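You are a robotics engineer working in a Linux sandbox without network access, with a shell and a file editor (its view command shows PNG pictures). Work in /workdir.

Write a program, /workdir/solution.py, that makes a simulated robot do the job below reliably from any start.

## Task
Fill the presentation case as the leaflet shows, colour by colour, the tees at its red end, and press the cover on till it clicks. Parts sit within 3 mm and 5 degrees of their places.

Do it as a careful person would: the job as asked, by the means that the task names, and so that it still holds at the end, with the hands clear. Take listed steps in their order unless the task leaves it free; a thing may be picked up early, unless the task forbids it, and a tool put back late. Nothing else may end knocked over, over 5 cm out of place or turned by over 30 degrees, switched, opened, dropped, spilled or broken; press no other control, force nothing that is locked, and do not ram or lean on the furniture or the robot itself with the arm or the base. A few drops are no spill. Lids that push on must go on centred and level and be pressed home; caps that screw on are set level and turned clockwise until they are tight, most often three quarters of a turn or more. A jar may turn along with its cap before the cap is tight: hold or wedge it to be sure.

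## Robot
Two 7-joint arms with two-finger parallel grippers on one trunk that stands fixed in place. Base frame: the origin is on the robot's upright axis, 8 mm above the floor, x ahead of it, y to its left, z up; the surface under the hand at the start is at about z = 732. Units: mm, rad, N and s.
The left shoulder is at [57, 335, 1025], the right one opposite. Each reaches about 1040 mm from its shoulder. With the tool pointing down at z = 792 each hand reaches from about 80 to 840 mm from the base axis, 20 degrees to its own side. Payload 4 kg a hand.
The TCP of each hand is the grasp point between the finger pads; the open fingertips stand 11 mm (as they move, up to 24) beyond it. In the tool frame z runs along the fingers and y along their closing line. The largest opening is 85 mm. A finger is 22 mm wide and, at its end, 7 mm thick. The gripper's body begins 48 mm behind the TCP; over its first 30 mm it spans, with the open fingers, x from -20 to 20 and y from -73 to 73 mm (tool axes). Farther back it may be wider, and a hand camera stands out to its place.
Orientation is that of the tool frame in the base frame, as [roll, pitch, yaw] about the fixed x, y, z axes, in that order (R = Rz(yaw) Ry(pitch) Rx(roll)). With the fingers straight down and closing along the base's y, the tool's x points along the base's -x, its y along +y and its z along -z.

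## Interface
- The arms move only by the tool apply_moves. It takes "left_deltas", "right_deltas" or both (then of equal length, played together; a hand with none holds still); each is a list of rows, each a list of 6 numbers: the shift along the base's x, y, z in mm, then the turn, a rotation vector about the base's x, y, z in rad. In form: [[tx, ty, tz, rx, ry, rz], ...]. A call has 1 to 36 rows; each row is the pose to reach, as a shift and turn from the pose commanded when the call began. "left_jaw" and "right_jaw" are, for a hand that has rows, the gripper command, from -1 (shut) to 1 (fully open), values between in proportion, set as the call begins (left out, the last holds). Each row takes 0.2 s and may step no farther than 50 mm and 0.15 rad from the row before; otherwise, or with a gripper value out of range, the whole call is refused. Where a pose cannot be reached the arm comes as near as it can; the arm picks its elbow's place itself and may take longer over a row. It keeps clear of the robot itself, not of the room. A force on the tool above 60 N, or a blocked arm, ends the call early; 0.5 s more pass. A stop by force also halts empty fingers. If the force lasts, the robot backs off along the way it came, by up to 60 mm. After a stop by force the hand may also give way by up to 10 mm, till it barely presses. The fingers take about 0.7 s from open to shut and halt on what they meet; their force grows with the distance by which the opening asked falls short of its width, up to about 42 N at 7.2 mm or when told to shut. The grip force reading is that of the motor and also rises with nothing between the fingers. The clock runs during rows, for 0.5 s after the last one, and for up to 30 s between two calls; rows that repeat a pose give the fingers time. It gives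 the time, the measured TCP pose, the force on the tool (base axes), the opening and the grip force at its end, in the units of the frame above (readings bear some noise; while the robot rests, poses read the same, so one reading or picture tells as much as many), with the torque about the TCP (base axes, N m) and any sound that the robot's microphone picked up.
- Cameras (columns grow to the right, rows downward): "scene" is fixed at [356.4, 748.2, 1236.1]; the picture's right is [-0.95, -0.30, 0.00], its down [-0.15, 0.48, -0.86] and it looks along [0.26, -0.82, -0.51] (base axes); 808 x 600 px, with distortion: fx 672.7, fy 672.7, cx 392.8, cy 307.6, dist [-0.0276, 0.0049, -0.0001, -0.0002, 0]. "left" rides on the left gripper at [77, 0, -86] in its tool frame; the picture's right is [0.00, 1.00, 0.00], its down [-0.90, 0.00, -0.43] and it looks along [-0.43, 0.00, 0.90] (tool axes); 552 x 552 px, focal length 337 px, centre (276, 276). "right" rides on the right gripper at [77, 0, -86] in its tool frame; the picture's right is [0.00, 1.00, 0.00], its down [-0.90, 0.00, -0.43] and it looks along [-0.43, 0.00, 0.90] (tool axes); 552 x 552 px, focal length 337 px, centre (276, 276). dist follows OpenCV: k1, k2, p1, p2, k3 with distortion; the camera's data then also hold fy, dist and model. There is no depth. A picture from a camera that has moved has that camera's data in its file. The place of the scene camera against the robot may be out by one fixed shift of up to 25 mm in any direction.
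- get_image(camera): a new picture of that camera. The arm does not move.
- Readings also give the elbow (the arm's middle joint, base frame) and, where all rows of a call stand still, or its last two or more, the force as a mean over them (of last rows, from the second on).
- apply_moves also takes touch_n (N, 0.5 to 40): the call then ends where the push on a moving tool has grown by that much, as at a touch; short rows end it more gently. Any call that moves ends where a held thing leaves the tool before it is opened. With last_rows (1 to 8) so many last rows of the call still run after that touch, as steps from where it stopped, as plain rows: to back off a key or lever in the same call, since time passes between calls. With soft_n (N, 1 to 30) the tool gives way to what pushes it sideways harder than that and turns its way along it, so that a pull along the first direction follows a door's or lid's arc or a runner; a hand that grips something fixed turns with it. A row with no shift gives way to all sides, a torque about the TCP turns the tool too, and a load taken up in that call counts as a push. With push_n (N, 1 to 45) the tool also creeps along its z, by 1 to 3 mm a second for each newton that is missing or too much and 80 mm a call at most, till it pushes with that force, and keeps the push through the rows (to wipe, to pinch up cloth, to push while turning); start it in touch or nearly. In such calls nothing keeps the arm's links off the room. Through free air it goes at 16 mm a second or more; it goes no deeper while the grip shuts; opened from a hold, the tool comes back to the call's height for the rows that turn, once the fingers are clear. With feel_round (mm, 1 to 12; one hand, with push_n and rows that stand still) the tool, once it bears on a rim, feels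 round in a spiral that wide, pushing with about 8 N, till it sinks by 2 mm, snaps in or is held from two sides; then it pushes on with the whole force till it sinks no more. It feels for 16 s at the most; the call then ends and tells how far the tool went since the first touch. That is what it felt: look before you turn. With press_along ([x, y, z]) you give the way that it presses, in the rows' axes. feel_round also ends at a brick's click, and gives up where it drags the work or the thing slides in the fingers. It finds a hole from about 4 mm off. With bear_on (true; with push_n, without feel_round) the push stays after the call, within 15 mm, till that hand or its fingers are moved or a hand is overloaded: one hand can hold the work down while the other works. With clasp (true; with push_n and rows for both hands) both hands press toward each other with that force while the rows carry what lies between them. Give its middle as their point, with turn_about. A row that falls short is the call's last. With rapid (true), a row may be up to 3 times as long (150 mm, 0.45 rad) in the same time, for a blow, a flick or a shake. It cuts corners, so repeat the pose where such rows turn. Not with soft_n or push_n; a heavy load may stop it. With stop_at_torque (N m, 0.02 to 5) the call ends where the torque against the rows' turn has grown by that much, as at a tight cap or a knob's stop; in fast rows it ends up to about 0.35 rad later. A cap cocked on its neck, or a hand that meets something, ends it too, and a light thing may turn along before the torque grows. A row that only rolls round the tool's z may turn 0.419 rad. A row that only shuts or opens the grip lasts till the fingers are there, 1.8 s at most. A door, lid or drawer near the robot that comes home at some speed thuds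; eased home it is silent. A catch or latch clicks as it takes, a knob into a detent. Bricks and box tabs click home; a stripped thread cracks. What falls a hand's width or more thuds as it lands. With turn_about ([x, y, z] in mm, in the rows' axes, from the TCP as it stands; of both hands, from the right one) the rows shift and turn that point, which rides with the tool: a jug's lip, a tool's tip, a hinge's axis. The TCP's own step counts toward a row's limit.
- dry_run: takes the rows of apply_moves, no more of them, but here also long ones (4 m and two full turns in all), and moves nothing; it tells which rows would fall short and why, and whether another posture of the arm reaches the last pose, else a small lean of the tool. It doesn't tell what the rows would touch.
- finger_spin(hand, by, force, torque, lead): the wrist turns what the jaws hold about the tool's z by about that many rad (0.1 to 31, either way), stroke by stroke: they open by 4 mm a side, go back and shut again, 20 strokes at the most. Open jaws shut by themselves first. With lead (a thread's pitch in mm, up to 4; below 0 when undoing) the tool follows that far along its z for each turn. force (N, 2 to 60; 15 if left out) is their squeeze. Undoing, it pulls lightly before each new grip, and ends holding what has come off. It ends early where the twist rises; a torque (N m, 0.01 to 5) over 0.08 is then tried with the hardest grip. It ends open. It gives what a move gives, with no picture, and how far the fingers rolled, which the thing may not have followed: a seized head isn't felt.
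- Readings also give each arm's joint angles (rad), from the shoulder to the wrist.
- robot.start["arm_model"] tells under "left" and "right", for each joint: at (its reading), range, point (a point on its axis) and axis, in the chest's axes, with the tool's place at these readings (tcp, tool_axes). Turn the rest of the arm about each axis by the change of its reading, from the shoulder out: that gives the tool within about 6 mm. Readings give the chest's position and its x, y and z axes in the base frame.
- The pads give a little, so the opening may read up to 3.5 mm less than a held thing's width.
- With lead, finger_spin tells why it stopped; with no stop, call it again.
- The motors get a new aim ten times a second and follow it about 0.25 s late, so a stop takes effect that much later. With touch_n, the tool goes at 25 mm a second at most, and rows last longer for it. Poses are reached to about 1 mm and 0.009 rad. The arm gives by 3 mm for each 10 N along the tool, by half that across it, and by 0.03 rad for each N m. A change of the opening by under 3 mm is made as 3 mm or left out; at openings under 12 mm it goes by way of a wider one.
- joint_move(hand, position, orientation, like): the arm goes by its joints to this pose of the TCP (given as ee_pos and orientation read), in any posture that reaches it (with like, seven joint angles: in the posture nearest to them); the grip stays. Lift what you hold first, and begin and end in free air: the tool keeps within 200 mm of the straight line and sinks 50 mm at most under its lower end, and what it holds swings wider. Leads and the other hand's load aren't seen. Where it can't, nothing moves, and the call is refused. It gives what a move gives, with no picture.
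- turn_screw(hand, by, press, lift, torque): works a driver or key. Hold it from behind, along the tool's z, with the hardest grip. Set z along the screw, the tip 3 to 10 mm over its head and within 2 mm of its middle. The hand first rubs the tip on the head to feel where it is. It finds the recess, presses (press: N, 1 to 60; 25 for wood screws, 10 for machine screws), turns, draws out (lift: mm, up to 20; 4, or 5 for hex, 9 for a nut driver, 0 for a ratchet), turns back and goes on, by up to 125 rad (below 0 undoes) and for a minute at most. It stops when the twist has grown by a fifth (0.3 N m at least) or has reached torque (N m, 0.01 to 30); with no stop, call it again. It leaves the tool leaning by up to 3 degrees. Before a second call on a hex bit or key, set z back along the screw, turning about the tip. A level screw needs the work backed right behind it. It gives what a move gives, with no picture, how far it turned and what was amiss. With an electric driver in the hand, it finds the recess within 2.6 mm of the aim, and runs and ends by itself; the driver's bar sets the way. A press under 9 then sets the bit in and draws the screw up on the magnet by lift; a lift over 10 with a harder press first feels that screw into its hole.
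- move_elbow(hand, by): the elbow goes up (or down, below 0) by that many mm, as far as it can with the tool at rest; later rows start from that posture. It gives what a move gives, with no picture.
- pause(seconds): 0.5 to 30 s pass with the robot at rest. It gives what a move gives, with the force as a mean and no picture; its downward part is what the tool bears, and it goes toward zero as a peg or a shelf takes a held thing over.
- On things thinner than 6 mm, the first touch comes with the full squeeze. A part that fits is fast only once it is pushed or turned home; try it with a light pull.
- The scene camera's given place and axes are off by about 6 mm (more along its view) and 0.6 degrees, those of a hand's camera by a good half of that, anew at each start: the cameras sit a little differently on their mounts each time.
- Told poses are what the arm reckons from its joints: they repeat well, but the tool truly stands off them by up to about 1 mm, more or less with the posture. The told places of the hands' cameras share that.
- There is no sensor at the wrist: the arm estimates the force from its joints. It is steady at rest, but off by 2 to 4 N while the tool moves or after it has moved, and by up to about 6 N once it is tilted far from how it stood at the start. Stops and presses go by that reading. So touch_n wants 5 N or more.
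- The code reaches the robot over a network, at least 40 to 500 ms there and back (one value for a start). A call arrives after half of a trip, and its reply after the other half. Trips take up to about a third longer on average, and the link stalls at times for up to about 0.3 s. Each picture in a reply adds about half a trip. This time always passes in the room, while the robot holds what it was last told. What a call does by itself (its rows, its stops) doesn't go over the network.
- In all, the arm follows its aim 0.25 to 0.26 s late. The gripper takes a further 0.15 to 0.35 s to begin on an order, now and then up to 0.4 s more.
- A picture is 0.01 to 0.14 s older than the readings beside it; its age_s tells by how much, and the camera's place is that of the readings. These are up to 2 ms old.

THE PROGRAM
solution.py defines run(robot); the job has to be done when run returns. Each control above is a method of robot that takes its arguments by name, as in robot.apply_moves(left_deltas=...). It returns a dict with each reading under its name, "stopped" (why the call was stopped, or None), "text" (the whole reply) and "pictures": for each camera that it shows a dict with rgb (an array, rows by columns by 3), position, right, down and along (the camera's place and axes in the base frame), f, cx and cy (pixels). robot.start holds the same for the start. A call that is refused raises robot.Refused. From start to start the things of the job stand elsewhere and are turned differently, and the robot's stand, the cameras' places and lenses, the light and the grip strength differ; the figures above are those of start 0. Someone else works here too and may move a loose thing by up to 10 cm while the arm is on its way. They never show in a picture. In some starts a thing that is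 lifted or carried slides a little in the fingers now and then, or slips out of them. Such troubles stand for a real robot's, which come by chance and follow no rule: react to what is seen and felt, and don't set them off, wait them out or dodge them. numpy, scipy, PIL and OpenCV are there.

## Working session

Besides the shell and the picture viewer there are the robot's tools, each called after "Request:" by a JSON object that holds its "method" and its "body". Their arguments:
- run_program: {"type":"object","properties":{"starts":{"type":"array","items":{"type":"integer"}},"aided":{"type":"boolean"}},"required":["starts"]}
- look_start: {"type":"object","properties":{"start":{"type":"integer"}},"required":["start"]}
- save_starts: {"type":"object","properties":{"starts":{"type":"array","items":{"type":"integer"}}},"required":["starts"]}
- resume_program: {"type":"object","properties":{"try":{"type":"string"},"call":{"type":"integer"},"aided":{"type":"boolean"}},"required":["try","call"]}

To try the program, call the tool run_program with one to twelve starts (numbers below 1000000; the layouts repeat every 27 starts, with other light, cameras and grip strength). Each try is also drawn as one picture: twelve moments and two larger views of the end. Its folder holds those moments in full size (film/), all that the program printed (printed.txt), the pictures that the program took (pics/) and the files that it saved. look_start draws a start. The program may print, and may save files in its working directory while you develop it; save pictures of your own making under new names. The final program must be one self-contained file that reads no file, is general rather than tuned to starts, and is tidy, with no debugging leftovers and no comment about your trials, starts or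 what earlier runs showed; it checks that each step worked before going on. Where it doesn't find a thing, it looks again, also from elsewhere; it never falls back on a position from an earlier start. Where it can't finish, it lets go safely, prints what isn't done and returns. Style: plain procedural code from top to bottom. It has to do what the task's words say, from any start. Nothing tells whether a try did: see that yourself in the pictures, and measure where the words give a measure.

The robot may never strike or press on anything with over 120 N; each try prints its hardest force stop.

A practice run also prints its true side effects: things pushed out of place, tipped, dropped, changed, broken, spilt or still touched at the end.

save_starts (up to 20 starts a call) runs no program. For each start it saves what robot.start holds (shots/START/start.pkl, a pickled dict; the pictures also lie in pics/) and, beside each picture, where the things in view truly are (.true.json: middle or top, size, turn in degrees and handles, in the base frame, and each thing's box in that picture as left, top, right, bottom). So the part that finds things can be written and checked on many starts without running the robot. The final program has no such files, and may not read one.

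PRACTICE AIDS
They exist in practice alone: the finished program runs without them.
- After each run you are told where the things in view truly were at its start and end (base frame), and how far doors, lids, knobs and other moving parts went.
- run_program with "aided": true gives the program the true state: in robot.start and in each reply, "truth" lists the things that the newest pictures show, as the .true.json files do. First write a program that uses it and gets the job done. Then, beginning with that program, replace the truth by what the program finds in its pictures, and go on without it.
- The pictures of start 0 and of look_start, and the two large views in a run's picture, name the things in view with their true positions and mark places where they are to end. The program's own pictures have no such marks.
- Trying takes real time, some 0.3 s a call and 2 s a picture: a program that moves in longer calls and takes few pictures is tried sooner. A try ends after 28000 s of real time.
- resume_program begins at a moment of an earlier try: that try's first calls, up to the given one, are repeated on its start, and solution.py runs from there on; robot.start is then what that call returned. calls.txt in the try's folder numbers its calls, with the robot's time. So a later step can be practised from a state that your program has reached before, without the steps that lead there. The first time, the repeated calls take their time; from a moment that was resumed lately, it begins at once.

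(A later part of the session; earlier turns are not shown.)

```bash
cd /workdir && cat src/f_move.py src/g_find.py
```

```text
# ------------------------------------------------------------------ getting about

def clearance(pose, points, *ignored):
    return float(distance_to(all_but(*ignored), carry(pose, points)).min())


def load_points(hand):
    if hand not in W["held"]:
        return np.zeros((0, 3))
    corners = np.concatenate(pieces_of(*W["held"][hand]))
    return ((corners[:, None] + corners[None]) / 2).reshape(-1, 3)


def check_load(hand):
    if hand in W["held"] and (opening(hand) < 1.0 or "left the tool" in (W["reading"].get("stopped") or "")):
        name, _ = W["held"].pop(hand)
        W["lost"][name] = np.r_[tcp(hand)[:2, 3], W["table"]]
        raise RuntimeError("the %s has left the fingers" % name)


def safe_route(hand, goal, width):
    """The lowest route on which the hand and its load keep clear of the table and all known things."""
    points = np.r_[gripper_points(max(width, opening(hand)))[::3], load_points(hand)]

    def room(pose):
        return min(clearance(pose, points), carry(pose, points)[:, 2].min() - W["table"] - 25)

    wanted = min(18.0, room(tcp(hand)) - 2, room(goal) - 2)
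    lowest = max(tcp(hand)[2, 3], goal[2, 3])
    if norm((goal - tcp(hand))[:2, 3]) > 120 or abs(spin_to(hand, goal)) > 1.0:
        hang = max(pose[2, 3] - carry(pose, points)[:, 2].min() for pose in (tcp(hand), goal))
        lowest = max(lowest, W["table"] + (85 if hand in W["held"] else 105) + hang)
    tried = []
    for rise, pull in ((0, 0), (35, 0), (0, 70), (70, 70), (120, 140)):
        poses = route(hand, goal, lowest + rise, pull)
        tried.append((min(room(pose) for pose in poses[::2]), poses))
        if tried[-1][0] >= wanted:
            break
    return max(tried, key=lambda entry: entry[0])[1]


def unwind(hand, goal):
    """Takes the arm, well above the table, to an easy posture over the goal."""
    height = W["table"] + 260
    line(hand, within_reach(hand, shifted(tcp(hand), UP * max(height - tcp(hand)[2, 3], 0.0))))
    above = within_reach(hand, shifted(goal, UP * max(height - goal[2, 3], 0.0)), 20.0)
    angles = posture(hand, above)
    try:
        command("joint_move", hand=hand, position=above[:3, 3].tolist(),
                orientation=Rotation.from_matrix(above[:3, :3]).as_euler("xyz").tolist(),
                **({} if angles is None else {"like": angles.tolist()}))
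    except W["robot"].Refused as refusal:
        print("No joint move for the", hand, "arm:", refusal)


def travel(hand, goal, width=None, alone=True):
    """Takes a hand through the air to a pose; with alone, the other hand makes way first."""
    if alone:
        park(OTHER[hand])
    W["parked"].discard(hand)
    for attempt in range(3):
        if attempt:
            unwind(hand, goal if attempt == 1 else rest_pose(hand))
        play(hand, paced(safe_route(hand, goal, width or 0.0), 26 if hand in W["held"] else 46), width)
        check_load(hand)
        if is_at(hand, goal):
            return
    raise RuntimeError("the %s hand can't get to %s" % (hand, np.round(goal[:3, 3])))


def rest_pose(hand):
    return frame([400, 500 * SIDE[hand], W["table"] + 270], tool_axes(0.9 * SIDE[hand]))


def park(hand):
    if hand not in W["parked"]:
        upright = frame(rest_pose(hand)[:3, 3], tool_axes(yaw_and_lean(tcp(hand)[:3, :3])[0]))
        travel(hand, rest_pose(hand) if posture(hand, upright) is None else upright, alone=False)
        W["parked"].add(hand)


def pose_cost(hand, pose, points, ignored, lift):
    """How awkward a pose is that the hand comes down to from lift above; infinite where it won't do."""
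    if min(spare_reach(hand, pose), spare_reach(hand, shifted(pose, UP * lift))) < 9:
        return np.inf
    angles = posture(hand, pose)
    if angles is None or posture(hand, shifted(pose, UP * lift)) is None:
        return np.inf
    room = min(clearance(shifted(pose, UP * rise), points, *ignored) for rise in (0, 8))
    if room < 0.3:
        return np.inf
    strain = max(abs(angles[6]) - 2.5, 0) + max(abs(angles[5]) - 1.7, 0) + max(0.3 - abs(angles[5]), 0)
    return 6 / (min(room, 12) + 0.5) - 0.48 + 2 * strain + 0.05 * abs(angles[6] - joints(hand)[6])


def easiest(hand, options, points, ignored=(), lift=0.0):
    """The best of the (cost, pose) options, with its whole cost; the pose is None if none will do."""
    best = (np.inf, None)
    for cost, pose in sorted(options, key=lambda option: option[0]):
        if cost >= best[0]:
            break
        cost += pose_cost(hand, pose, points, ignored, lift)
        if cost < best[0]:
            best = (cost, pose)
    return best


def look_at(hand, point, distance, yaw=None, lean=0.0, aside=0.0):
    """A view of a point from about that distance, yaw and lean, as near to them as the arm allows."""
    yaw = yaw_and_lean(tcp(hand)[:3, :3])[0] if yaw is None else yaw
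    options = []
    for spin, tip, back in itertools.product((0, -0.3, 0.3, -0.7, 0.7, -1.4, 1.4), (0, -0.2, 0.2), (0, 40, 100)):
        offset = frame([0.55 * (distance + back) - 33, aside, -distance - back])
        pose = frame(point, tool_axes(yaw + spin, lean + tip))
        outward = np.cross(heading(bearing(pose[:3, 3] - W["arms"][hand]["shoulder"])), UP)
        for stretch in np.arange(0, 0.8, 0.08):
            leant = frame(point, turn(outward * stretch) @ pose[:3, :3]) @ offset
            if spare_reach(hand, leant) > 12:
                options.append((abs(spin) / 2 + 2 * abs(tip) + back / 50 + 3 * stretch, leant))
                break
    width = None if hand in W["held"] else 85.0
    points = np.r_[gripper_points(85.0)[::3], load_points(hand)]
    pose = easiest(hand, options, np.r_[points, points + [0, 0, 20]])[1]
    if pose is None:
        raise RuntimeError("the %s hand can't look at %s" % (hand, np.round(point)))
    travel(hand, pose, width)
    return take_view(hand)


# ------------------------------------------------------------------ finding things

AREA = np.array([[150.0, -620.0], [990.0, 600.0]])

# How the large things show from above: colour, length, width and height of the patch.
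OBLONGS = {"insert": ("green", 214, 110, 22), "case": ("wood", 245, 141, 15), "cover": ("wood", 56, 16, 85),
           "block": ("wood", 225, 48, 18), "rest": ("wood", 193, 115, 12), "leaflet": ("white", 410, 40, 0)}
LEAST_SHARE = {"insert": 0.72, "case": 0.6, "cover": 0.55, "block": 0.6}


def survey(hand, spots=((400, 230), (690, 230))):
    """Pictures of the hand's half of the table from high up."""
    views = []
    for x, y in spots:
        spot = [x, y * SIDE[hand], W["table"] + 290]
        options = [(abs(yaw), within_reach(hand, frame(spot, tool_axes(yaw * SIDE[hand])), 15.0))
                   for yaw in (0.1, 0.3, 0.6, 0.9)]
        travel(hand, easiest(hand, options, np.zeros((1, 3)))[1], None if hand in W["held"] else 85.0)
        views.append(take_view(hand))
    return views


def grid_at(z, cell, area=AREA):
    x, y = np.meshgrid(*(np.arange(low, high, cell) for low, high in area.T), indexing="ij")
    return np.dstack([x, y, np.full_like(x, z)])


def plan_view(views, colour, grid):
    """A colour as the views show it on a level grid: 1 where it is, -1 where it isn't, 0 where unseen."""
    total, weights = 0.0, 1e-6
    for view in views:
        pixels = np.clip(project(view, grid), -5, 5000)
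        weight = unhidden(view, grid) * unit(eye(view)[:3, 3] - grid)[..., 2] ** 12
        total += weight * (2 * sample(colour_mask(view, colour).astype(np.float32), pixels) - 1)
        weights += weight
    return (total / weights).astype(np.float32)


def oblongs(views, name, count):
    """The likeliest poses on the table of a large thing, by its patch of colour."""
    colour, length, width, height = OBLONGS[name]
    cell = float(np.clip(width / 10, 2.0, 5.0))
    grid = grid_at(W["table"] + height * W["scale"], cell)
    plan = plan_view(views, colour, grid)
    half, border = np.array([length, width]) * W["scale"] / 2, 4 * cell
    span = int((norm(half) + 2 * border) / cell) + 1
    offsets = np.dstack(np.mgrid[-span:span + 1, -span:span + 1]) * cell
    yaws = -np.arange(36) * np.pi / 36
    scores = []
    for yaw in yaws:
        local = offsets @ turn(UP * yaw)[:2, :2]
        beyond = (np.abs(local) - half).max(axis=2)
        inside, around = beyond < 0, (beyond > cell) & (beyond < border)
        if name == "leaflet":
            # Its paper goes on behind the foot; the free ends tell it from a wall.
            ends = (np.abs(np.abs(local[..., 0]) - half[0] - 2 * border) < border / 2) & (np.abs(local[..., 1]) < half[1])
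            around = (around & (local[..., 1] < -half[1])) + 4 * ends
        kernel = (inside / inside.sum() - around / around.sum()) / 2
        scores.append(cv2.filter2D(plan, -1, kernel.astype(np.float32), borderType=cv2.BORDER_CONSTANT))
    grid[..., 2] = W["table"]
    taken = all_but(name, *HEADS, *BALLS, "rest", "leaflet") if name in ("block", "rest") else []
    best = np.max(scores, axis=0) * (distance_to(taken, grid + UP * 8) > 5)
    best_yaw = yaws[np.argmax(scores, axis=0)]
    poses = []
    while len(poses) < count and best.max() > 0.4:
        place = np.unravel_index(np.argmax(best), best.shape)
        poses.append(level(grid[place], best_yaw[place]))
        best[np.linalg.norm(grid - grid[place], axis=2) < length / 2] = 0
    return poses


def map_table(views):
    """Notes for each cell of the table how far it is from the table's edge."""
    bare = grown(plan_view(views, "table", grid_at(W["table"], 5.0)) > 0, -2)
    borders = cv2.findContours(bare, cv2.RETR_EXTERNAL, cv2.CHAIN_APPROX_SIMPLE)[0]
    top = cv2.fillConvexPoly(np.zeros_like(bare), cv2.convexHull(max(borders, key=cv2.contourArea)), 1)
    W["to edge"] = 5.0 * cv2.distanceTransform(np.pad(top, 1), cv2.DIST_L2, 5)[1:-1, 1:-1]


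def free_spots(near, room):
    """A few spots of bare table with that much room around them, those near a point first."""
    grid = grid_at(W["table"], 5.0)
    free = np.minimum(W["to edge"] - 20, distance_to(W["at"], grid + UP * 5))
    merit = np.minimum(free, room) - 0.15 * np.linalg.norm(grid[..., :2] - near, axis=2)
    spots = []
    for _ in range(6):
        spots.append(grid[np.unravel_index(np.argmax(merit), merit.shape)])
        merit[np.linalg.norm(grid - spots[-1], axis=2) < 70] = -np.inf
    return spots


def best_fit(fits, least):
    pose, share = max(fits, key=lambda entry: entry[1], default=(None, 0.0))
    return pose if share >= least else None


def half_turned(pose):
    return nudged(pose, [0, 0, 0, 0, 0, np.pi])


def shown(view, name, pose):
    """The share of a thing that a view would show."""
    corners = np.concatenate(pieces_of(name, pose))
    points = ((corners[:, None] + corners[None]) / 2).reshape(-1, 3)
    return np.mean(unhidden(view, points) & in_sight(view, points, name))


def fullest_view(views, name, pose):
    """The view that shows most of a thing, and among equals the one most nearly above it."""
    return max(views, key=lambda view: shown(view, name, pose) + 0.5 * unit(eye(view)[:3, 3] - pose[:3, 3])[2])


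def fit_large(view, name, guess):
    """Fits the insert, case, cover or block, first by its bulk and then by its finer outlines."""
    flat, loose = level(guess[:3, 3], bearing(guess[:3, 0])), 12.0
    if is_calibrated(view["hand"]) or name != "insert":
        heights = W["table"] + (np.array([0, FLOOR]) + THICK * (name == "insert")) * W["scale"]
        flat[2, 3], loose = heights[np.argmin(np.abs(heights - guess[2, 3]))], 0.7 if is_calibrated(view["hand"]) else 3.0
    rough = fit([view], name, flat, [15, 15, loose, 0, 0, 0.2], (18, 9, 4), BULKS[name])[0]
    fits = [fit([view], name, start, [6, 6, loose, 0, 0, 0.1], (8, 5, 3, 2)) for start in (flat, rough)]
    if name in ("insert", "cover") and max(share for _, share in fits) < LEAST_SHARE[name]:
        askew = [10, 10, 15, 0.15, 0.15, 0.15]
        for start in (guess, fit([view], name, rough, askew, (18, 9, 4), BULKS[name])[0]):
            pose, share = fit([view], name, start, askew, (14, 9, 5, 3, 2))
            fits.append((pose, share - 0.08))
    pose, share = max(fits, key=lambda entry: entry[1])
    return pose, share * looks_right(view, name, pose)


def looks_right(view, name, pose):
    """Checks the colours that tell a thing's ends apart, or tell it from other things, as far as they show."""
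    def colours(points, image):
        points = carry(sized(pose), points)
        return sample(image, project(view, points))[unhidden(view, points) & in_sight(view, points, name)]

    if name == "case":
        red, plain = (colours(np.linspace([x, -55, RIM], [x, 55, RIM], 20), view["rgb"]) for x in (111.5, -111.5))
        return min(len(red), len(plain)) < 3 or np.median(unit(red)[:, 1]) < np.median(unit(plain)[:, 1])
    if name == "insert":
        green = colours(np.mean(INSERT_MARKS[-4:], axis=1), colour_mask(view, "green"))
        return 3 * green.sum() <= len(green)
    corner = np.array([24, 4, 90.8] if name == "cover" else [105, 17, BLOCK_TOP])
    wood = colours(np.linspace(corner, corner * [-1, -1, 1], 20), colour_mask(view, "wood"))
    return 2 * wood.sum() > len(wood)


def find_large(views, name):
    fits = []
    for place in oblongs(views, name, 5 if name == "cover" else 2):
        guesses = [place, half_turned(place)] if name in ("insert", "case") else [place]
        if name == "insert":
            guesses = [shifted(guess, UP * rise * W["scale"]) for guess in guesses for rise in (THICK, THICK + FLOOR)]
        view = fullest_view(views, name, guesses[-1])
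        if shown(view, name, guesses[-1]) > 0.4:
            fits += [fit_large(view, name, guess) for guess in guesses]
        if best_fit(fits, LEAST_SHARE[name] + 0.15) is not None:
            break
    return best_fit(fits, LEAST_SHARE[name])


def resting_places(view, pixel, lift):
    """Where a thing seen at a pixel may be, if its middle lies that far above what it rests on."""
    places = []
    for name, top, dimple in (("cover", 73, 0), ("insert", 0, 7.5), ("block", BLOCK_TOP, 0), ("rest", 10, 3.4)):
        if name in W["at"]:
            height = W["at"][name][2, 3] + top * W["scale"]
            place = at_height(view, pixel, height + (lift - dimple * (lift == BALL)) * W["scale"])
            if distance_to([name], [*place[:2], height]) < 5:
                places.append(place)
    place = at_height(view, pixel, W["table"] + lift * W["scale"])
    on_table = np.all((AREA[0] < place[:2]) & (place[:2] < AREA[1]))
    return places + [place] * bool(on_table and distance_to(all_but("leaflet", "rest", *HEADS, *BALLS), place) > -4)


def ball_colour(view, centre):
    """The colour that fills a ball's disc in the picture, or None."""
    disc = (silhouette(view, [centre + GLOBE * 0.6]) > 0) & (blind_spots(view, "ball") == 0)
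    if disc.sum() < 30:
        return None
    pixels = view["rgb"][disc]
    middle = np.median(pixels, axis=0)
    hsv = cv2.cvtColor(middle[None, None] / 255, cv2.COLOR_RGB2HSV)[0, 0]
    table = W["table colour"][view["hand"]]
    if np.mean(np.linalg.norm(unit(pixels) - unit(middle), axis=1) < 0.2) < 0.6 or middle[0] < 1.1 * table[0]:
        return None
    return next((colour for colour in ("yellow", "orange", "pink") if has_hue(hsv, colour)),
                "white" if hsv[1] < 0.3 else None)


def find_balls(views):
    """The colour and pose of each ball, found as round edges of a ball's size."""
    cell = 2.0
    grid = grid_at(W["table"] + 28 * W["scale"], cell)
    x, y = np.mgrid[-14:15, -14:15] * cell
    band = (np.abs(np.hypot(x, y) - BALL * W["scale"] * 1.03) < 2.2) / np.maximum(x * x + y * y, 1)
    kernels = [(band * form / np.count_nonzero(band)).astype(np.float32) for form in (x * x - y * y, 2 * x * y)]
    fits = []
    for view in views:
        plan = sample(view["rgb"], np.clip(project(view, grid), -5, 5000))
        along, across = np.gradient(plan, axis=(0, 1))
        weight = unhidden(view, grid) / (np.sum(along ** 2 + across ** 2, axis=2) + 60)
        forms = (np.sum(along ** 2 - across ** 2, axis=2), np.sum(2 * along * across, axis=2))
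        score = sum(cv2.filter2D(form * weight, -1, kernel) for form, kernel in zip(forms, kernels))
        while score.max() > 0.42:
            centre = grid[np.unravel_index(np.argmax(score), score.shape)]
            score[np.abs(grid - centre).max(axis=2) < BALL] = 0
            for place in resting_places(view, project(view, centre), BALL)[:1]:
                pose, share = fit([view], "ball", frame(place), [8, 8, 0.5, 0, 0, 0], (4, 3, 2))
                colour = ball_colour(view, pose[:3, 3])
                if colour and share > 0.7:
                    fits.append((share + unit(eye(view)[:3, 3] - centre)[2], colour, pose))
    balls = []
    for _, colour, pose in sorted(fits, key=lambda entry: -entry[0]):
        if all(norm((pose - other)[:3, 3]) > 1.5 * BALL for _, other in balls):
            balls.append((colour, pose))
    return balls


def lying(origin, yaw):
    """The pose of a tee on its side, with its head toward yaw."""
    return frame(origin, turn(UP * yaw) @ turn([0, np.pi / 2, 0]))


def block_holes():
    if "block" not in W["at"]:
        return []
    return [nudged(W["at"]["block"], np.array([x, 0, BLOCK_TOP, 0, 0, 0]) * W["scale"])
            for x in np.linspace(-BLOCK_END_HOLE, BLOCK_END_HOLE, 5)]


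def is_upright(pose):
    return pose[2, 2] > 0.7


def fit_tee(view, name, guess):
    """Fits a standing or lying tee; the share also counts how well it covers its patch of colour."""
    freedom = [3, 3, 0, 0.01, 0.01, 0] if is_upright(guess) else [0, 5, 5, 0.2, 0, 0]
    pose, share = fit([view], name, guess, freedom, (8, 4, 2))
    colour, shape = MODELS[name][0]
    inside = silhouette(view, [carry(sized(pose), piece) for piece in shape[2 * is_upright(pose):]])
    near = grown(inside, int(np.sqrt(inside.sum()) / 3)) > blind_spots(view, name)
    patch = colour_mask(view, colour)
    return pose, share * np.sum(inside & patch & near) / max(np.sum((inside | patch) & near), 1)


def patches(view, mask, least, most):
    """The pixels of each patch of a mask that covers so many square mm of the table and is seen from above."""
    count, labels, stats, middles = cv2.connectedComponentsWithStats(grown(grown(mask > blind_spots(view), 1), -1))
    ways = eye(view)[:3, 3] - at_height(view, middles, W["table"])
    areas = stats[:, cv2.CC_STAT_AREA] * (ways @ eye(view)[:3, 2] / view["f"]) ** 2
    return [np.argwhere(labels == label)[:, ::-1] for label in range(1, count)
            if least < areas[label] < most and unit(ways[label])[2] > 0.65]


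def lying_guesses(view, pixels, name):
    """Both ways round in which a tee or the repairer may lie to make that patch."""
    guesses = []
    for place in resting_places(view, pixels.mean(axis=0), 6.0 if name in TEES else 3.5):
        yaw = bearing(np.linalg.svd(at_height(view, pixels, place[2]) - place, full_matrices=False)[2][0])
        guesses += [lying(place - heading(to) * (HEADS[name] / 2 - 4), to) for to in (yaw, yaw + np.pi)]
    return guesses


def find_tee(views, name):
    fits = []
    for view in views:
        for pixels in patches(view, colour_mask(view, name.split()[0]), 70, 1200):
            ray = rays(view, pixels.mean(axis=0))
            guesses = [hole for hole in block_holes() + [seat(name)] * ("insert" in W["at"])
                       if norm(np.cross(ray, carry(hole, UP * HEADS[name] / 2) - eye(view)[:3, 3])) < 10]
            fits += [fit_tee(view, name, guess) for guess in guesses or lying_guesses(view, pixels, name)]
    return best_fit(fits, 0.5)


def fit_repairer(view, guess):
    """Fits the lying repairer. Standing, its sides mirror what is around it, so only its bright top is checked."""
    if not is_upright(guess):
        return fit([view], "repairer", guess, [0, 5, 5, 0.2, 0, 0], (8, 4, 2))
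    top = silhouette(view, [carry(sized(guess), slab(6, 20, 34, 34))]) > blind_spots(view)
    bright = colour_mask(view, "white")
    return guess, 3 * bright[top].sum() / (top.sum() + 5)


def find_repairer(views):
    holes = block_holes()[::4] + [seat("repairer")] * ("insert" in W["at"])
    fits = [fit_repairer(fullest_view(views, "repairer", hole), hole) for hole in holes
            if distance_to([name for name in TEES if name in W["at"]], hole[:3, 3]) > 5]
    if best_fit(fits, 0.65) is None:
        fits = [fit_repairer(view, guess) for view in views
                for pixels in patches(view, colour_mask(view, "white"), 250, 1500)
                for guess in lying_guesses(view, pixels, "repairer")
                if distance_to([name for name in BALLS + ["leaflet"] if name in W["at"]], guess[:3, 3]) > 3]
    return best_fit(fits, 0.65)


def calibrate(hand):
    """Finds how the hand's camera sits on its mount, and the insert's pose and size, from seven views."""
    spin = W["arms"][hand]["sense"][6] * np.sign(joints(hand)[6])
    yaw = yaw_and_lean(tcp(hand)[:3, :3])[0]
    matches = []
    for distance, turned, lean, aside in ((170, 0, 0, -70), (130, 0, 0, 80), (80, 0.7, 0.35, 0), (110, 1.4, -0.4, 0),
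                                          (110, 1.5, 0, 65), (110, 2.3, 0, -65), (70, 2.3, 0.2, 0)):
        view = look_at(hand, carry(W["at"]["insert"], [15, 0, 0]), distance, yaw + spin * turned, lean, aside)
        pose, share = fit_large(view, "insert", W["at"]["insert"])
        pose = pose if share > 0.8 else find_large([view], "insert")
        if pose is None or (matches and has_moved(pose, W["at"]["insert"], 20)):
            raise RuntimeError("the insert is not where it was")
        move_to("insert", level(pose[:3, 3], bearing(pose[:3, 0])))
        pose = sized(fit([view], "insert", pose, [8, 8, 8, 0.05, 0.05, 0.05], (4, 3, 2))[0])
        matches += match_outlines([view], "insert", MODELS["insert"], lambda _: pose, 2)[0]
    solve_mount(hand, matches)


def has_moved(pose, before, distance):
    return np.linalg.norm(carry(pose, INSERT) - carry(before, INSERT), axis=1).max() > distance


def solve_mount(hand, matches):
    first = not is_calibrated(OTHER[hand])
    spread = np.array([3] * 3 + [0.008] * 3 + [20, 20, 20, 0.1, 0.05 if first else 0.0003])

    def insert_pose(x):
        return nudged(W["at"]["insert"], np.r_[x[6:9], 0, 0, x[9]])

    def residuals(x):
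        W["mount"][hand] = (x[:11] * spread)[:6]
        pose = sized(insert_pose(x[:11] * spread), W["scale"] + x[10] * spread[10])
        errors = [misfit([match], lambda _: shifted(pose, 0.25 * wobble))
                  for match, wobble in zip(matches, x[11:].reshape(-1, 3))]
        return np.r_[0.4 * softened(np.concatenate(errors), 1.0), x]

    x = least_squares(residuals, np.zeros(11 + 3 * len(matches))).x
    if np.std(residuals(x)[:-len(x)]) > 0.25 or np.abs(x[11:]).max() > 8:
        W["mount"][hand] = np.zeros(6)
        raise RuntimeError("the views of the insert don't agree")
    move_to("insert", insert_pose(x[:11] * spread))
    if first:
        W["scale"] += x[10] * spread[10]
        W["table"] = W["at"]["insert"][2, 3] - THICK * W["scale"]
```

```bash
cd /workdir && cat src/h_track.py src/dev.py src/x5.py src/x6.py t8.py
```

```text
# ------------------------------------------------------------------ keeping track

# The balls' colours, pocket by pocket, and the leaflet's order of work.
BALLS = ["%s ball %d" % (colour, number + 1)
         for number, colour in enumerate(("white", "yellow", "white", "orange", "pink", "orange"))]
ORDER = ["insert", "repairer"] + [BALLS[k] for k in (1, 0, 2, 4, 3, 5)] + TEES + ["cover"]
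THINGS = ["insert", "case", "cover", "block", "rest", "leaflet"] + BALLS + TEES + ["repairer"]


def seat(name):
    """Where a part belongs."""
    if name in ("insert", "cover"):
        return shifted(W["at"]["case"], UP * (FLOOR + THICK * (name == "insert")) * W["scale"])
    place = (*POCKETS[BALLS.index(name)], 13.9) if name in BALLS else (*SOCKETS[name], 0.0)
    return W["at"]["insert"] @ frame(np.array(place) * W["scale"])


def is_seated(name):
    if name not in W["at"] or "case" not in W["at"] or "insert" not in W["at"]:
        return False
    gap = inverse(seat(name)) @ W["at"][name]
    return norm(gap[:3, 3]) < 3.0 and (name in BALLS or gap[2, 2] > 0.996) and (name != "insert" or gap[0, 0] > 0.99)


def holder(name):
    return next((hand for hand, load in W["held"].items() if load[0] == name), None)


def move_to(name, pose):
    """Notes a thing's new pose; what stands in the block or the insert, and the case around that, go with it."""
    before = W["at"].get(name)
    if before is not None and name in ("insert", "block"):
        for other in all_but(name):
            if is_upright(W["at"][other]) and distance_to([name], W["at"][other][:3, 3]) < 17:
                W["at"][other] = pose @ inverse(before) @ W["at"][other]
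    W["at"][name] = pose


def refit(view, name, guess):
    """A thing's pose if the view shows it near the guess, else None."""
    if name in LEAST_SHARE:
        return best_fit([fit_large(view, name, guess)], LEAST_SHARE[name])
    if name in TEES:
        return best_fit([fit_tee(view, name, guess)], 0.5)
    if name in BALLS:
        pose, share = fit([view], name, guess, [5, 5, 0, 0, 0, 0], (10, 5, 2))
        share = fit([view], name, pose, [1, 1, 1, 0, 0, 0], (2,))[1]
        return pose if share > 0.6 and ball_colour(view, pose[:3, 3]) == name.split()[0] else None
    return best_fit([fit_repairer(view, guess)], 0.65) if name == "repairer" else None


def find(views, name):
    if name in LEAST_SHARE:
        return find_large(views, name)
    if name in TEES:
        return find_tee(views, name)
    if name in BALLS:
        colour = name.split()[0]
        twins = [other for other in all_but(name) if other.startswith(colour + " ball")]
        return next((pose for seen, pose in find_balls(views)
                     if seen == colour and distance_to(twins, pose[:3, 3]) > 5), None)
    if name == "repairer":
        return find_repairer(views)
    to_origin = [0, -20, 0, 0, 0, np.pi / 2] if name == "leaflet" else np.zeros(6)
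    return next((nudged(place, to_origin) for place in oblongs(views, name, 1)), None)


def spot(views, name):
    """Updates a thing's pose from the views; tells whether they show it."""
    before = W["at"].get(name)
    pose = None if before is None else refit(fullest_view(views, name, before), name, before)
    pose = find(views, name) if pose is None else pose
    if pose is not None:
        move_to(name, pose)
    return pose is not None


def refresh(views, names):
    """Updates the poses of those things that should be well in view."""
    for name in (name for name in THINGS if name in names and name in W["at"]):
        in_view = max(shown(view, name, W["at"][name]) for view in views) > (0.95 if name == "rest" else 0.45)
        if in_view and name != "leaflet" and (name == "insert" or not (name in ORDER and is_seated(name))):
            spot(views, name)


def nearest_hand(point):
    """The hand whose shoulder is nearest to a point, an empty one if possible."""
    return min(HANDS, key=lambda hand: norm(point - W["arms"][hand]["shoulder"]) + 1000 * (hand in W["held"]))


def look_around(name, point):
    """Looks for a thing near a point, from two opposite sides so that nothing hides it."""
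    hand = next(iter(W["held"]), nearest_hand(point))
    for yaw, distance in ((1.3, 230), (-1.8, 170)):
        view = look_at(hand, point - 60 * heading(yaw * SIDE[hand]), distance, yaw * SIDE[hand])
        refresh([view], all_but(name))
        if spot([view], name):
            return True
    return False


def search(name):
    """Looks for a thing where it was last, and then all over the table from more and more places."""
    places = [W["lost"].pop(name)] if name in W["lost"] else []
    places += [W["at"][other][:3, 3] for other in [name] + ["block"] * (name in HEADS) if other in W["at"]]
    if any(look_around(name, place) for place in places):
        return
    for spots in (((400, 230), (690, 230)), ((540, 40), (740, 380))):
        views = [view for hand in HANDS for view in survey(hand, spots)]
        refresh(views, all_but(name))
        if spot(views, name):
            return
    raise RuntimeError("the %s is nowhere to be seen" % name)


def inspect(name, distance):
    """Takes a close look at a thing, searching for it if it has gone."""
    for _ in range(2):
        if name in W["at"]:
            point = W["at"][name][:3, 3]
            view = look_at(nearest_hand(point + [0, 150 * (("right" in W["parked"]) - ("left" in W["parked"])), 0]),
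                           point, distance)
            if spot([view], name):
                return view
        search(name)
    raise RuntimeError("no clear view of the " + name)

# ---- development only
import pickle
LOG=[]
_command=command
import copy,os,sys
SNAP={}
def snap(): return copy.deepcopy({k:W[k] for k in W if k not in('robot','reading')})
def restore(robot,d,n):
    init(robot); W.update(pickle.load(open('/workdir/runs/%s/snap.pkl'%d,'rb'))[n])
def command(name,**a):
    SNAP[W.get('ncall',0)]=snap()
    r=_command(name,**a)
    W['ncall']=W.get('ncall',0)+1
    LOG.append((W['ncall'],name,a,{k:v for k,v in r.items() if k!='pictures'}))
    if name!='get_image':
        extra=[l for l in r['text'].split('\n') if not l.startswith(('left_','right_','chest','t:','left joints','right joints'))]
        extra=[l.split('; the commanded')[0].replace('the force on the tool changed by as much as was asked','TOUCH') for l in extra]
        if extra: print('  [%d]'%W['ncall'],extra)
    return r
def dump(name,x): pickle.dump(x,open(name+'.pkl','wb'))
np.set_printoptions(precision=2,suppress=True,linewidth=200)
VIEWS=[]
_make_view=make_view
def make_view(hand,picture,width,tool):
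    v=_make_view(hand,picture,width,tool)
    VIEWS.append(dict(hand=hand,picture=picture,width=width,tool=tool,held=dict(W['held']),call=W.get('ncall'),at={k:p.copy() for k,p in W['at'].items()},truth=LOG[-1][3].get('truth') if LOG else None)); v['n']=len(VIEWS)-1
    return v
def dump_all():
    dump('snap',SNAP);dump('views',VIEWS);dump('log',LOG);dump('state',{k:W[k] for k in W if k not in('robot','views')})
def init(robot):
    W.update(robot=robot,reading=robot.start,arms={},mount={h:np.zeros(6) for h in HANDS},scale=0.96,table=740.,at={},held={},parked=set()); W['table colour']={};W['lost']={};W['heard']=set(); [learn_arm(h) for h in HANDS]

_print=print
def print(*a):
    with open('notes.txt','a') as f: _print(*a,file=f)
if not os.getcwd().startswith('/workdir/runs'): print=_print

def note(*a): print('  %d'%W.get('ncall',0),*a)
def run(robot):
    init(robot)
    try:
        fill_case()
        print('DONE')
    except RuntimeError as e: print('GAVE UP',e)
    finally: dump_all()
def run(robot):
    restore(robot,'013_start0',86); h='left'; n='yellow ball 2'
    def where(k='yellow lake ball'):
        take_view(h); return [(t['centre'],t['yaw'],t['tilt']) for t in LOG[-1][3].get('truth',[]) if t['name']==k]
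    try:
      for step in (20,45):
        fetch(n)
        a=frame([480,420,W['table']+110],tool_axes(-0.9)); travel(h,a)
        play(h,between(a,shifted(a,[0,-step*6,0]),step+0.01),70); print(step,tcp(h)[:3,3]); W['held'].clear()
        line(h,frame([520,200,W['table']+260],tool_axes(-0.9))); print(where()); command('pause',seconds=4); print(where())
        W['lost'][n]=np.array([480,280,W['table']])
      W['held']['right']=('x',None); plan=plan_pick('repairer',W['at']['repairer']); del W['held']['right']
      h,pose,width=plan; travel(h,shifted(pose,UP*40),20); lower(h,pose); close_on(h,'repairer',width); rise(h,50)
      travel(h,frame([560,170,W['table']+120],tool_axes(-0.9))); take_view(h); jaws(h,85); W['held'].clear(); print(where('pitch mark repairer'))
      for yaw,d in ((1.3,230),(-1.8,170),(-1,70)): look_at(h,np.array([560,170,W['table']]),d,yaw)
    finally: dump_all()
from dv import *
import sys
NM={'case':'presentation case','cover':'clear cover','block':'tee block','insert':'green insert','rest':'ball rest','repairer':'pitch mark repairer'}
for d in sys.argv[1:]:
    vs=load(d); T=truths(vs[:5]); W['table colour']={}; learn_table_colour(vs[:2]); learn_table_colour(vs[2:4]); W['at']={}; W['held']={}
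    m=W['mount']['left']; W['mount']={h:np.zeros(6) for h in HANDS}; W['table']=740; W['scale']=.96; vs=vs[:4]; t=time.time()
    o=[spot(vs,'insert'),spot(vs,'cover')]; W['mount']['left']=m
    W['table']=T['green insert']['foot_top_z'][0]; W['scale']=T['presentation case']['size'][0]/246
    map_table(vs)
    for n in THINGS:
        if not spot(vs,n): o.append((n,None)); continue
        P=W['at'][n]; c=carry(sized(P),[0,0,(HEADS[n]-20)/2 if n in HEADS else 0])
        tt=min((x for x in T.values() if x['name']==n.split()[0]+' lake ball'),key=lambda x:norm(c-x['centre'])) if n in BALLS else T.get(NM.get(n,n.replace('tee','castle tee')))
        if n=='leaflet': o.append(('leaf',P[:2,3].round().tolist(),round(np.degrees(bearing(P[:3,0]))))); continue
        if tt is None: continue
        e=norm((c-tt['centre'])[:2]); a=(np.degrees(bearing(P[:3,0]))-tt['yaw']+90)%(360 if n in('case','insert') else 180)-90 if n in NM else 0 if is_upright(P) else (np.degrees(bearing(P[:3,2]))-tt['yaw']+90+180)%360-180
        if e>9 or abs(a)>5: o.append((n,round(e),round(a)))
    print(d,o,round(time.time()-t,1),free_spots([500,0],110)[0][:2])
```

```bash
cd /workdir && cat src/i_hold.py
```

```text
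# ------------------------------------------------------------------ gripping

LEANS = (0, 0.1, -0.1, 0.2, -0.2, 0.3, -0.3, 0.42, -0.42, 0.55, -0.55)
HOVER = 60.0  # how far above a grip the hand stops to look
SPARE = 11.0  # how much wider than a thing the fingers open to take it

# Per thing: the point held, how far below it the fingertips go, and each way to close: yaw, width, cost.
HOLDS = {"insert": ((56, -8, 12), 9.5, ((np.pi / 2, 12, 0), (0, 28, 0.6))),
         "cover": ((0, 0, 83), 7.5, ((0, 14, 0), (np.pi / 2, 56, 0.6))),
         "repairer": ((0, 0, 26), 7.0, ((np.pi / 2, 7, 0), (0, 22, 1.5)))}
HOLDS.update({name: ((0, 0, HEADS[name] - 4), 8.0, ((0, 12, 0),)) for name in TEES})


def grip_pose(point, depth, width, yaw, lean):
    """The tool's pose with a point between the pads and the fingertips' lowest corner that deep under it."""
    axes = tool_axes(yaw, lean)
    beyond = (depth - 11 * abs(np.sin(lean))) / np.cos(lean)
    return frame(point + axes[:, 2] * (beyond - finger_reach(width)), axes)


def grips(name):
    """The ways to hold a standing thing, as (cost, the tool's pose in the thing's frame, width)."""
    scale = W["scale"]
    if name in BALLS:
        return [(0.0, grip_pose(np.zeros(3), 7.0, 2 * BALL * scale, 0.0, 0.0), 2 * BALL * scale)]
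    point, depth, ways = HOLDS[name]
    return sorted(((cost + 3 * abs(lean), grip_pose(np.array(point) * scale, depth * scale, width * scale, yaw + flip, lean),
                    width * scale)
                   for yaw, width, cost in ways for lean in LEANS for flip in (0, np.pi)[:1 + (name == "insert")]),
                  key=lambda grip: grip[0])


def stances(hand, name, pose):
    """(cost, pose) for each turn of a standing thing that makes no difference to it."""
    count = {"insert": 1, "cover": 2, "repairer": 2}.get(name, 36)
    poses = [nudged(pose, [0, 0, 0, 0, 0, 2 * np.pi * k / count]) for k in range(count)]
    outward = np.cross(heading(bearing(pose[:3, 3] - W["arms"][hand]["shoulder"])), UP)
    return [(2 * lean, frame(turned[:3, 3], turn(outward * lean) @ turned[:3, :3]))
            for turned in poses for lean in ((0, 0.1, 0.2, 0.32, 0.45, 0.6) if name in BALLS else (0,))]


def best_stance(hand, name, pose, grip, width):
    """The easiest tool pose, and its cost, for holding a thing in that grip at that pose."""
    options = [(cost, stance @ grip) for cost, stance in stances(hand, name, pose)]
    return easiest(hand, options, gripper_points(width), [name], HOVER)


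def plan_pick(name, target):
    """The hand, tool pose and width that suit both a thing's place and the target; None if there are none."""
    best, plan = np.inf, None
    for cost, grip, width in grips(name):
        for hand in HANDS:
            if cost < best and hand not in W["held"]:
                here, pose = best_stance(hand, name, W["at"][name], grip, width + SPARE)
                if cost + here < best:
                    there = best_stance(hand, name, target, grip, width + 6)[0]
                    if cost + here + there < best:
                        best, plan = cost + here + there, (hand, pose, width)
    return plan


def lower(hand, goal, touch=9.0, step=4.0):
    """Goes to a pose with care; tells whether it got there without touching anything."""
    arrived = line(hand, goal, step, touch_n=touch) and is_at(hand, goal)
    check_load(hand)
    return arrived


def rise(hand, height, step=12.0):
    line(hand, within_reach(hand, shifted(tcp(hand), UP * height), 6.0), step)
    check_load(hand)


def hover_over(hand, name, pose, width):
    """Looks at a thing from above a grip on it; gives that grip as corrected by the look."""
    before = W["at"][name]
    travel(hand, shifted(pose, UP * HOVER), 85.0)
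    view = take_view(hand)
    refresh([view], [other for other in all_but(name) if distance_to([other], before[:3, 3]) < 70])
    if not spot([view], name):
        search(name)
        raise RuntimeError("the %s was not seen under the hand" % name)
    moved = W["at"][name] @ inverse(before) @ pose
    if norm((moved - pose)[:3, 3]) > 15 or angle_between(moved[:3, 0], pose[:3, 0]) > 0.15:
        refresh([view], all_but(name))
        raise RuntimeError("the %s is not where it was" % name)
    if clearance(moved, gripper_points(width + SPARE), name) < 0:
        raise RuntimeError("no room for the fingers at the " + name)
    return moved


def close_on(hand, name, width, pose):
    """Shuts the fingers on a thing at a pose; tells whether they hold something of the right width."""
    if not max(width - 5, 1.0) < jaws(hand, 0.0) < width + 3:
        jaws(hand, width + SPARE)
        return False
    W["held"][hand] = (name, inverse(tcp(hand)) @ pose)
    W["at"].pop(name, None)
    return True


def pick(name, plan):
    if plan is None:
        look_around(name, W["at"][name][:3, 3])
        raise RuntimeError("no hand can get at the " + name)
    hand, pose, width = plan
    if not is_calibrated(hand):
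        calibrate(hand)
        return None
    pose = hover_over(hand, name, pose, width)
    above = shifted(pose, UP * (34 if name in BALLS else 26))
    play(hand, between(tcp(hand), above, 12) + [above] * 2, width + SPARE)
    if is_upright(W["at"][name]):
        lower(hand, pose)
    else:
        lower(hand, shifted(pose, -UP * 5), 6.0, 2.0)
    gap = (inverse(pose) @ tcp(hand))[:3, 3]
    note("at grip", hand, gap, "lean", round(norm(yaw_and_lean(pose[:3, :3])[1]), 2))
    if not (is_at(hand, pose, 3.0) and close_on(hand, name, width, shifted(W["at"][name], pose[:3, 1] * gap[1]))):
        rise(hand, 40)
        look_around(name, W["at"][name][:3, 3])
        raise RuntimeError("the fingers missed the " + name)
    rise(hand, 26, 5)
    return hand


def see_load(view):
    """Corrects how the held thing lies in the fingers; it may have slid along the pads."""
    hand = view["hand"]
    name, grip = W["held"][hand]
    if name == "repairer":
        return
    in_pads = np.abs(grip[1, :3]) < 0.7
    slide = np.r_[np.where(in_pads, 5.0, 0.7), np.zeros(3)]
    twist = np.r_[np.zeros(3), np.where(in_pads, 0.01, 0.06)] * (name not in BALLS)
    if name in BALLS:
        grip = frame(grip[:3, 3])
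        slide = np.array([5, 0.7, 3, 0, 0, 0])
    rough = fit([view], name, grip, slide, (24, 12, 5), BULKS.get(name), held=True)[0]
    pose, share = max((fit([view], name, start, slide + twist, (8, 5, 3, 2), held=True) for start in (grip, rough)),
                      key=lambda entry: entry[1])
    note("load", round(share, 2), (pose - grip)[:3, 3], turn_of(pose[:3, :3] @ grip[:3, :3].T) * 1e3)
    if share > 0.5:
        W["held"][hand] = view["held"][hand] = (name, pose)


def tool_for(hand, pose):
    return pose @ inverse(W["held"][hand][1])


def load_pose(hand):
    return tcp(hand) @ W["held"][hand][1]


def let_go(hand, spare):
    pose = load_pose(hand)
    name, _ = W["held"].pop(hand)
    W["at"][name] = frame(pose[:3, 3]) if name in BALLS else pose
    jaws(hand, opening(hand) + spare)
    rise(hand, HOVER, 9)


def set_down(hand):
    """Puts the held thing on a free spot of the table, turned as suits the arm."""
    name = W["held"][hand][0]
    load = load_points(hand)
    points = np.r_[gripper_points(opening(hand) + SPARE), load]
    options = []
    for rank, place in enumerate(free_spots([520, 150 * SIDE[hand]], 140 if name in LEAST_SHARE else 80)):
        for spin in np.arange(-6, 6) * np.pi / 6:
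            axes = turn(UP * spin) @ tcp(hand)[:3, :3]
            pose = frame(place - np.r_[(axes @ load.mean(axis=0))[:2], (points @ axes[2]).min()], axes)
            options.append((0.3 * rank + 0.05 * abs(spin), pose))
    pose = easiest(hand, options, points, (), HOVER)[1]
    if pose is None:
        raise RuntimeError("no room to put down the " + name)
    travel(hand, shifted(pose, UP * 30))
    lower(hand, shifted(pose, -UP * 10), 6.0, 2.5)
    let_go(hand, SPARE)


# ------------------------------------------------------------------ tees and repairer on their side

def pinches(name, anyhow):
    """Ways to pinch a lying thing: where along it, the bearing of the tool against it, width and sideways offset.

    The first leaves the head free for the other hand; the others only serve to get it out of a corner.
    """
    head = HEADS[name]
    thick = 12 if name in TEES else 22
    if not anyhow:
        return [(-14, 0, 5, 0) if name in TEES else (-1, 0, thick, 0)]
    across = [(head * share, askew, thick, 0) for share in (0.5, 0.8, 1.1) for askew in (0, 0.25, -0.25)]
    endwise = [((head - SPIKE) / 2, np.pi / 2 + askew, head + SPIKE, aside)
               for askew, asides in ((0, (0, 4, -4, 8, -8)), (0.25, (0, 5, -5)), (-0.25, (0, 5, -5))) for aside in asides]
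    return across + endwise


def plan_lying(name, anyhow):
    """The hand, tool pose and width for taking a lying thing with the fingertips on its support, or None."""
    pose, scale = W["at"][name], W["scale"]
    best, plan = np.inf, None
    for along, askew, width, aside in pinches(name, anyhow):
        points = gripper_points(width * scale + SPARE)
        options = []
        for flip, lean, roll in itertools.product((0, np.pi), LEANS, (0, 0.08, -0.08, 0.16, -0.16) if width < 6 else (0,)):
            yaw = bearing(pose[:3, 2]) + askew + flip
            axes = turn(heading(yaw) * roll) @ tool_axes(yaw, lean)
            middle = carry(pose, UP * (along * scale - 8 * abs(lean) * (not anyhow))) + heading(yaw) * aside
            lowest = (points @ axes[2]).min() + (5.6 if name in TEES else 3.1) * scale
            cost = 2 * abs(lean) + 6 * abs(roll) + abs(aside) / 8 + 2 * abs(np.sin(2 * askew)) + width / 100
            options.append((cost, frame(middle - axes[:, 2] * lowest / axes[2, 2], axes)))
        for hand in HANDS:
            cost, tool = easiest(hand, [option for option in options if option[0] < best], points, [name], HOVER)
            if cost < best:
                best, plan = cost, (hand, tool, width * scale)
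    return plan


def plan_handover(giver, name):
    """The pose in which the giver offers the thing, and the other hand's grip (in the thing's frame) and width."""
    taker = OTHER[giver]
    rated = [(cost + best_stance(taker, name, seat(name), grip, width + 6)[0], grip, width)
             for cost, grip, width in grips(name)]
    cost, grip, width = min(rated, key=lambda entry: entry[0])
    if cost == np.inf:
        return None
    points = gripper_points(40.0)[::3]
    best, plan = np.inf, None
    for (rank, place), height, aside, tilt in itertools.product(
            enumerate(free_spots([500, 0], 110)), (75, 105, 140), (0, 0.4, -0.4), (0.785, 0.6, 0.97)):
        cost = 0.15 * rank + height / 150 + abs(aside) / 2 + abs(tilt - 0.785)
        offered = level(place + UP * height, SIDE[taker] * np.pi / 2 + aside) @ frame(axes=turn([0, tilt, 0]))
        if cost < best:
            cost += pose_cost(giver, tool_for(giver, offered), points, (), 0.0)
        for spin in (0, np.pi) * bool(cost < best):
            hold = level((0, 0, 0), spin) @ grip
            camera_inside = (offered @ hold)[2, 0] > 0.3
            total = cost + 0.3 * camera_inside + max(pose_cost(taker, offered @ hold @ frame(-UP * back), points, (), 0.0)
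                                                     for back in (0, 90))
            if total < best:
                best, plan = total, (offered, hold, width)
    return plan


def hand_over(giver, name):
    """Passes a thing that is held at its pointed end to the other hand, which takes it by the head."""
    taker = OTHER[giver]
    plan = plan_handover(giver, name)
    if plan is None:
        set_down(giver)
        raise RuntimeError("no way to pass the %s to the %s hand" % (name, taker))
    offered, hold, width = plan
    travel(giver, tool_for(giver, offered))
    travel(taker, load_pose(giver) @ hold @ frame(-UP * 90), 45.0, alone=False)
    line(taker, load_pose(giver) @ hold @ frame(-UP * 35), 15)
    check_load(giver)
    seen = load_pose(giver)
    if name in TEES:
        colour, shape = MODELS[name][0]
        pose, share = fit([take_view(taker)], name, seen, [2, 1, 2, 0.01, 0.1, 0], (14, 7, 4, 2), [(colour, shape[2:])])
        note("handover", offered[:3, 3], round(share, 2), (inverse(seen) @ pose)[:3, 3], turn_of((inverse(seen) @ pose)[:3, :3]))
        seen = pose if share > 0.5 else seen
    line(taker, seen @ hold @ frame(-UP * 20), 6, width + SPARE)
    if lower(taker, seen @ hold, 8.0, 3.0) and close_on(taker, name, width, seen):
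        del W["held"][giver]
        jaws(giver, opening(giver) + 17)
    for hand in (giver, taker) if taker in W["held"] else (taker,):
        line(hand, tcp(hand) @ frame(-UP * (30 if hand in W["held"] else 80)), 12)
        check_load(hand)


def fetch(name):
    """Takes one step toward holding a part by its top; gives the hand once it does."""
    hand = holder(name)
    if hand and (name not in HEADS or W["held"][hand][1][2, 2] < -0.7):
        return hand
    if hand:
        hand_over(hand, name)
    elif name not in W["at"]:
        search(name)
    elif is_upright(W["at"][name]):
        pick(name, plan_pick(name, seat(name)))
    elif plan_lying(name, False):
        pick(name, plan_lying(name, False))
    else:
        set_down(pick(name, plan_lying(name, True)))
    return None


# ------------------------------------------------------------------ putting the parts in

def see_seat(view, name):
    """Updates what a held part is to go into; tells whether the view shows it."""
    if name != "cover":
        return spot([view], "case" if name == "insert" else "insert")
    pose, share = fit([view], "case", W["at"]["case"], [2, 2, 0.5, 0, 0, 0.01], (6, 4, 2), [("edge", CASE)])
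    note("through cover", round(share, 2), (pose - W["at"]["case"])[:3, 3])
    if share > 0.6:
        W["at"]["case"] = pose
    return share > 0.6


def bring(hand, name, height):
    """Holds a part over its seat and looks at both; gives the seat as turned to suit the arm."""
    before = seat(name)
    grip = inverse(W["held"][hand][1])
    if name in BALLS:
        grip = frame(axes=tool_axes(0.0)) @ frame(-W["held"][hand][1][:3, 3])
    tool = best_stance(hand, name, before, grip, opening(hand) + 6)[1]
    if tool is None:
        set_down(hand)
        raise RuntimeError("the %s hand can't get the %s to its place" % (hand, name))
    target = tool @ W["held"][hand][1]
    travel(hand, shifted(tool, UP * height))
    view = take_view(hand)
    see_load(view)
    if not see_seat(view, name):
        if name in LEAST_SHARE:
            search("case" if name == "insert" else "insert")
        else:
            search("insert")
        raise RuntimeError("the place for the %s was not seen under the hand" % name)
    note("seat moved", (seat(name) - before)[:3, 3])
    if has_moved(seat(name), before, 12):
        raise RuntimeError("the case is not where it was")
    return seat(name) @ inverse(before) @ target


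def ease_in(hand, target, corner, side):
    """Enters a close fit with one corner first, slides that corner home and then comes level.

    corner is given in the part's frame; side is 1 to enter within the case's rim and -1 to go round it.
    """
    outward = np.r_[np.sign(corner[:2]), 0.0]
    rim = W["at"]["case"][2, 3] + RIM * W["scale"] - carry(target, corner)[2]

    def posed(out, height, tilt):
        tipped = turn(np.array([-0.06 * outward[1], 0.035 * outward[0], 0.0]) * tilt)
        return tool_for(hand, target @ frame(corner + outward * side * out + UP * (rim + height), tipped) @ frame(-corner))

    for pose, touch, step in ((posed(-3, 8, 1), 9, 5), (posed(-3, -3.5, 1), 8, 2), (posed(1.6, -3.5, 1), 14, 2),
                              (posed(1.2, -5, 0), 12, 2), (posed(0, -8, 0), 12, 2)):
        if not lower(hand, pose, touch, step):
            note("ease", force(hand), (tcp(hand) - pose)[:3, 3])
            return False
    return sink(hand, target) < 5


def sink(hand, target):
    """Lowers the held part until it rests; gives how far above the target it then is."""
    lower(hand, shifted(tool_for(hand, target), -UP * 9), 8, 2)
    note("left above", (load_pose(hand) - target)[:3, 3], force(hand))
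    return (load_pose(hand) - target)[2, 3]


def place_insert(hand):
    target = bring(hand, "insert", HOVER + 15)
    return ease_in(hand, target, np.array([107, -55, -THICK]) * W["scale"], 1)


def place_ball(hand, name):
    target = bring(hand, name, HOVER)
    tool = shifted(tcp(hand), (target - load_pose(hand))[:3, 3])
    line(hand, shifted(tool, UP * 32), 12)
    check_load(hand)
    lower(hand, shifted(tool, UP * 0.7))
    return is_at(hand, tool, 6.0)


def place_pin(hand, name):
    """Sets a tee or the repairer in its holes; if it stands on the insert instead, tries a little along the pads."""
    target = bring(hand, name, HOVER - 10)
    along = unit(np.cross(tcp(hand)[:3, 1], UP))
    for offset in (0, 0, 2.5, -2.5, 5, -5):
        aim = shifted(target, along * offset)
        line(hand, shifted(tool_for(hand, aim), UP * (SPIKE + 9)), 10)
        check_load(hand)
        if sink(hand, aim) < 8:
            return True
        rise(hand, 8, 4)
        see_load(take_view(hand))
    return False


def place_cover(hand):
    target = bring(hand, "cover", HOVER + 15)
    W["heard"].clear()
    if not ease_in(hand, target, np.array([116, 64, 0]) * W["scale"], -1):
        return False
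    lower(hand, shifted(tcp(hand), -UP * 20), 38, 1.2)
    if "snap" not in W["heard"]:
        deepest = shifted(tcp(hand), -UP * 16)
        play(hand, between(tcp(hand), deepest, 1.5) + [deepest] * 3 + between(deepest, tcp(hand), 4))
    note("pressed", (load_pose(hand) - target)[:3, 3], W["heard"])
    return "snap" in W["heard"]


def place(hand, name):
    """Puts the held part in its seat, lets go and looks at how it sits."""
    if name in ("insert", "cover"):
        home = place_insert(hand) if name == "insert" else place_cover(hand)
    else:
        home = place_ball(hand, name) if name in BALLS else place_pin(hand, name)
    if not home:
        rise(hand, 40, 5)
        raise RuntimeError("the %s didn't go home" % name)
    let_go(hand, 10.0 if name in LEAST_SHARE else 6.0)
    W["at"][name] = seat(name)
    jaws(hand, 85.0)
    check_seated(take_view(hand), [name])


def check_seated(view, names):
    """Forgets the pose of each part that the view doesn't show in its seat, so that it is looked for afresh."""
    if "cover" not in names:
        spot([view], "insert")
    if "insert" in names:
        spot([view], "case")
    for name in names:
        pose = refit(view, name, W["at"][name])
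        note("seated", name, None if pose is None else (inverse(seat(name)) @ pose)[:3, 3])
        W["at"][name] = pose
        if pose is None or not is_seated(name):
            W["lost"][name] = seat(name)[:3, 3]
            del W["at"][name]


def put_in(name):
    note("=====", name, W["reading"]["t"])
    troubles = 0
    for _ in range(30):
        if is_seated(name) or troubles > 7:
            break
        try:
            hand = fetch(name)
            if hand:
                place(hand, name)
        except RuntimeError as trouble:
            print("Trying again:", trouble)
            troubles += 1
    if not is_seated(name):
        raise RuntimeError("the %s could not be put in its place" % name)


def calibrate_with_retries(hand):
    for _ in range(4):
        try:
            if not is_calibrated(hand):
                calibrate(hand)
            return
        except RuntimeError as trouble:
            print("Trying again:", trouble)
            search("insert")
    raise RuntimeError("the %s camera could not be calibrated" % hand)


def get_bearings():
    """Surveys the table, calibrates one camera on the insert and notes where everything is."""
    views = []
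    for hand in HANDS[::-1]:
        views += survey(hand)
        learn_table_colour(views[-2:])
    if not spot(views, "insert"):
        search("insert")
    spot(views, "cover")
    calibrate_with_retries(nearest_hand(W["at"]["insert"][:3, 3] + [0, 100, 0]))
    map_table(views)
    for name in THINGS[1:]:
        if not spot(views, name):
            note("not seen", name)
    inspect("case", 190)


def fill_case():
    get_bearings()
    put_in("insert")
    for hand in HANDS:
        calibrate_with_retries(hand)
    for _ in range(3):
        for name in ORDER[1:-1]:
            put_in(name)
        check_seated(inspect("insert", 130), ORDER[:-1])
        if all(map(is_seated, ORDER[:-1])):
            return put_in("cover")
    raise RuntimeError("the parts don't stay in their places")
```

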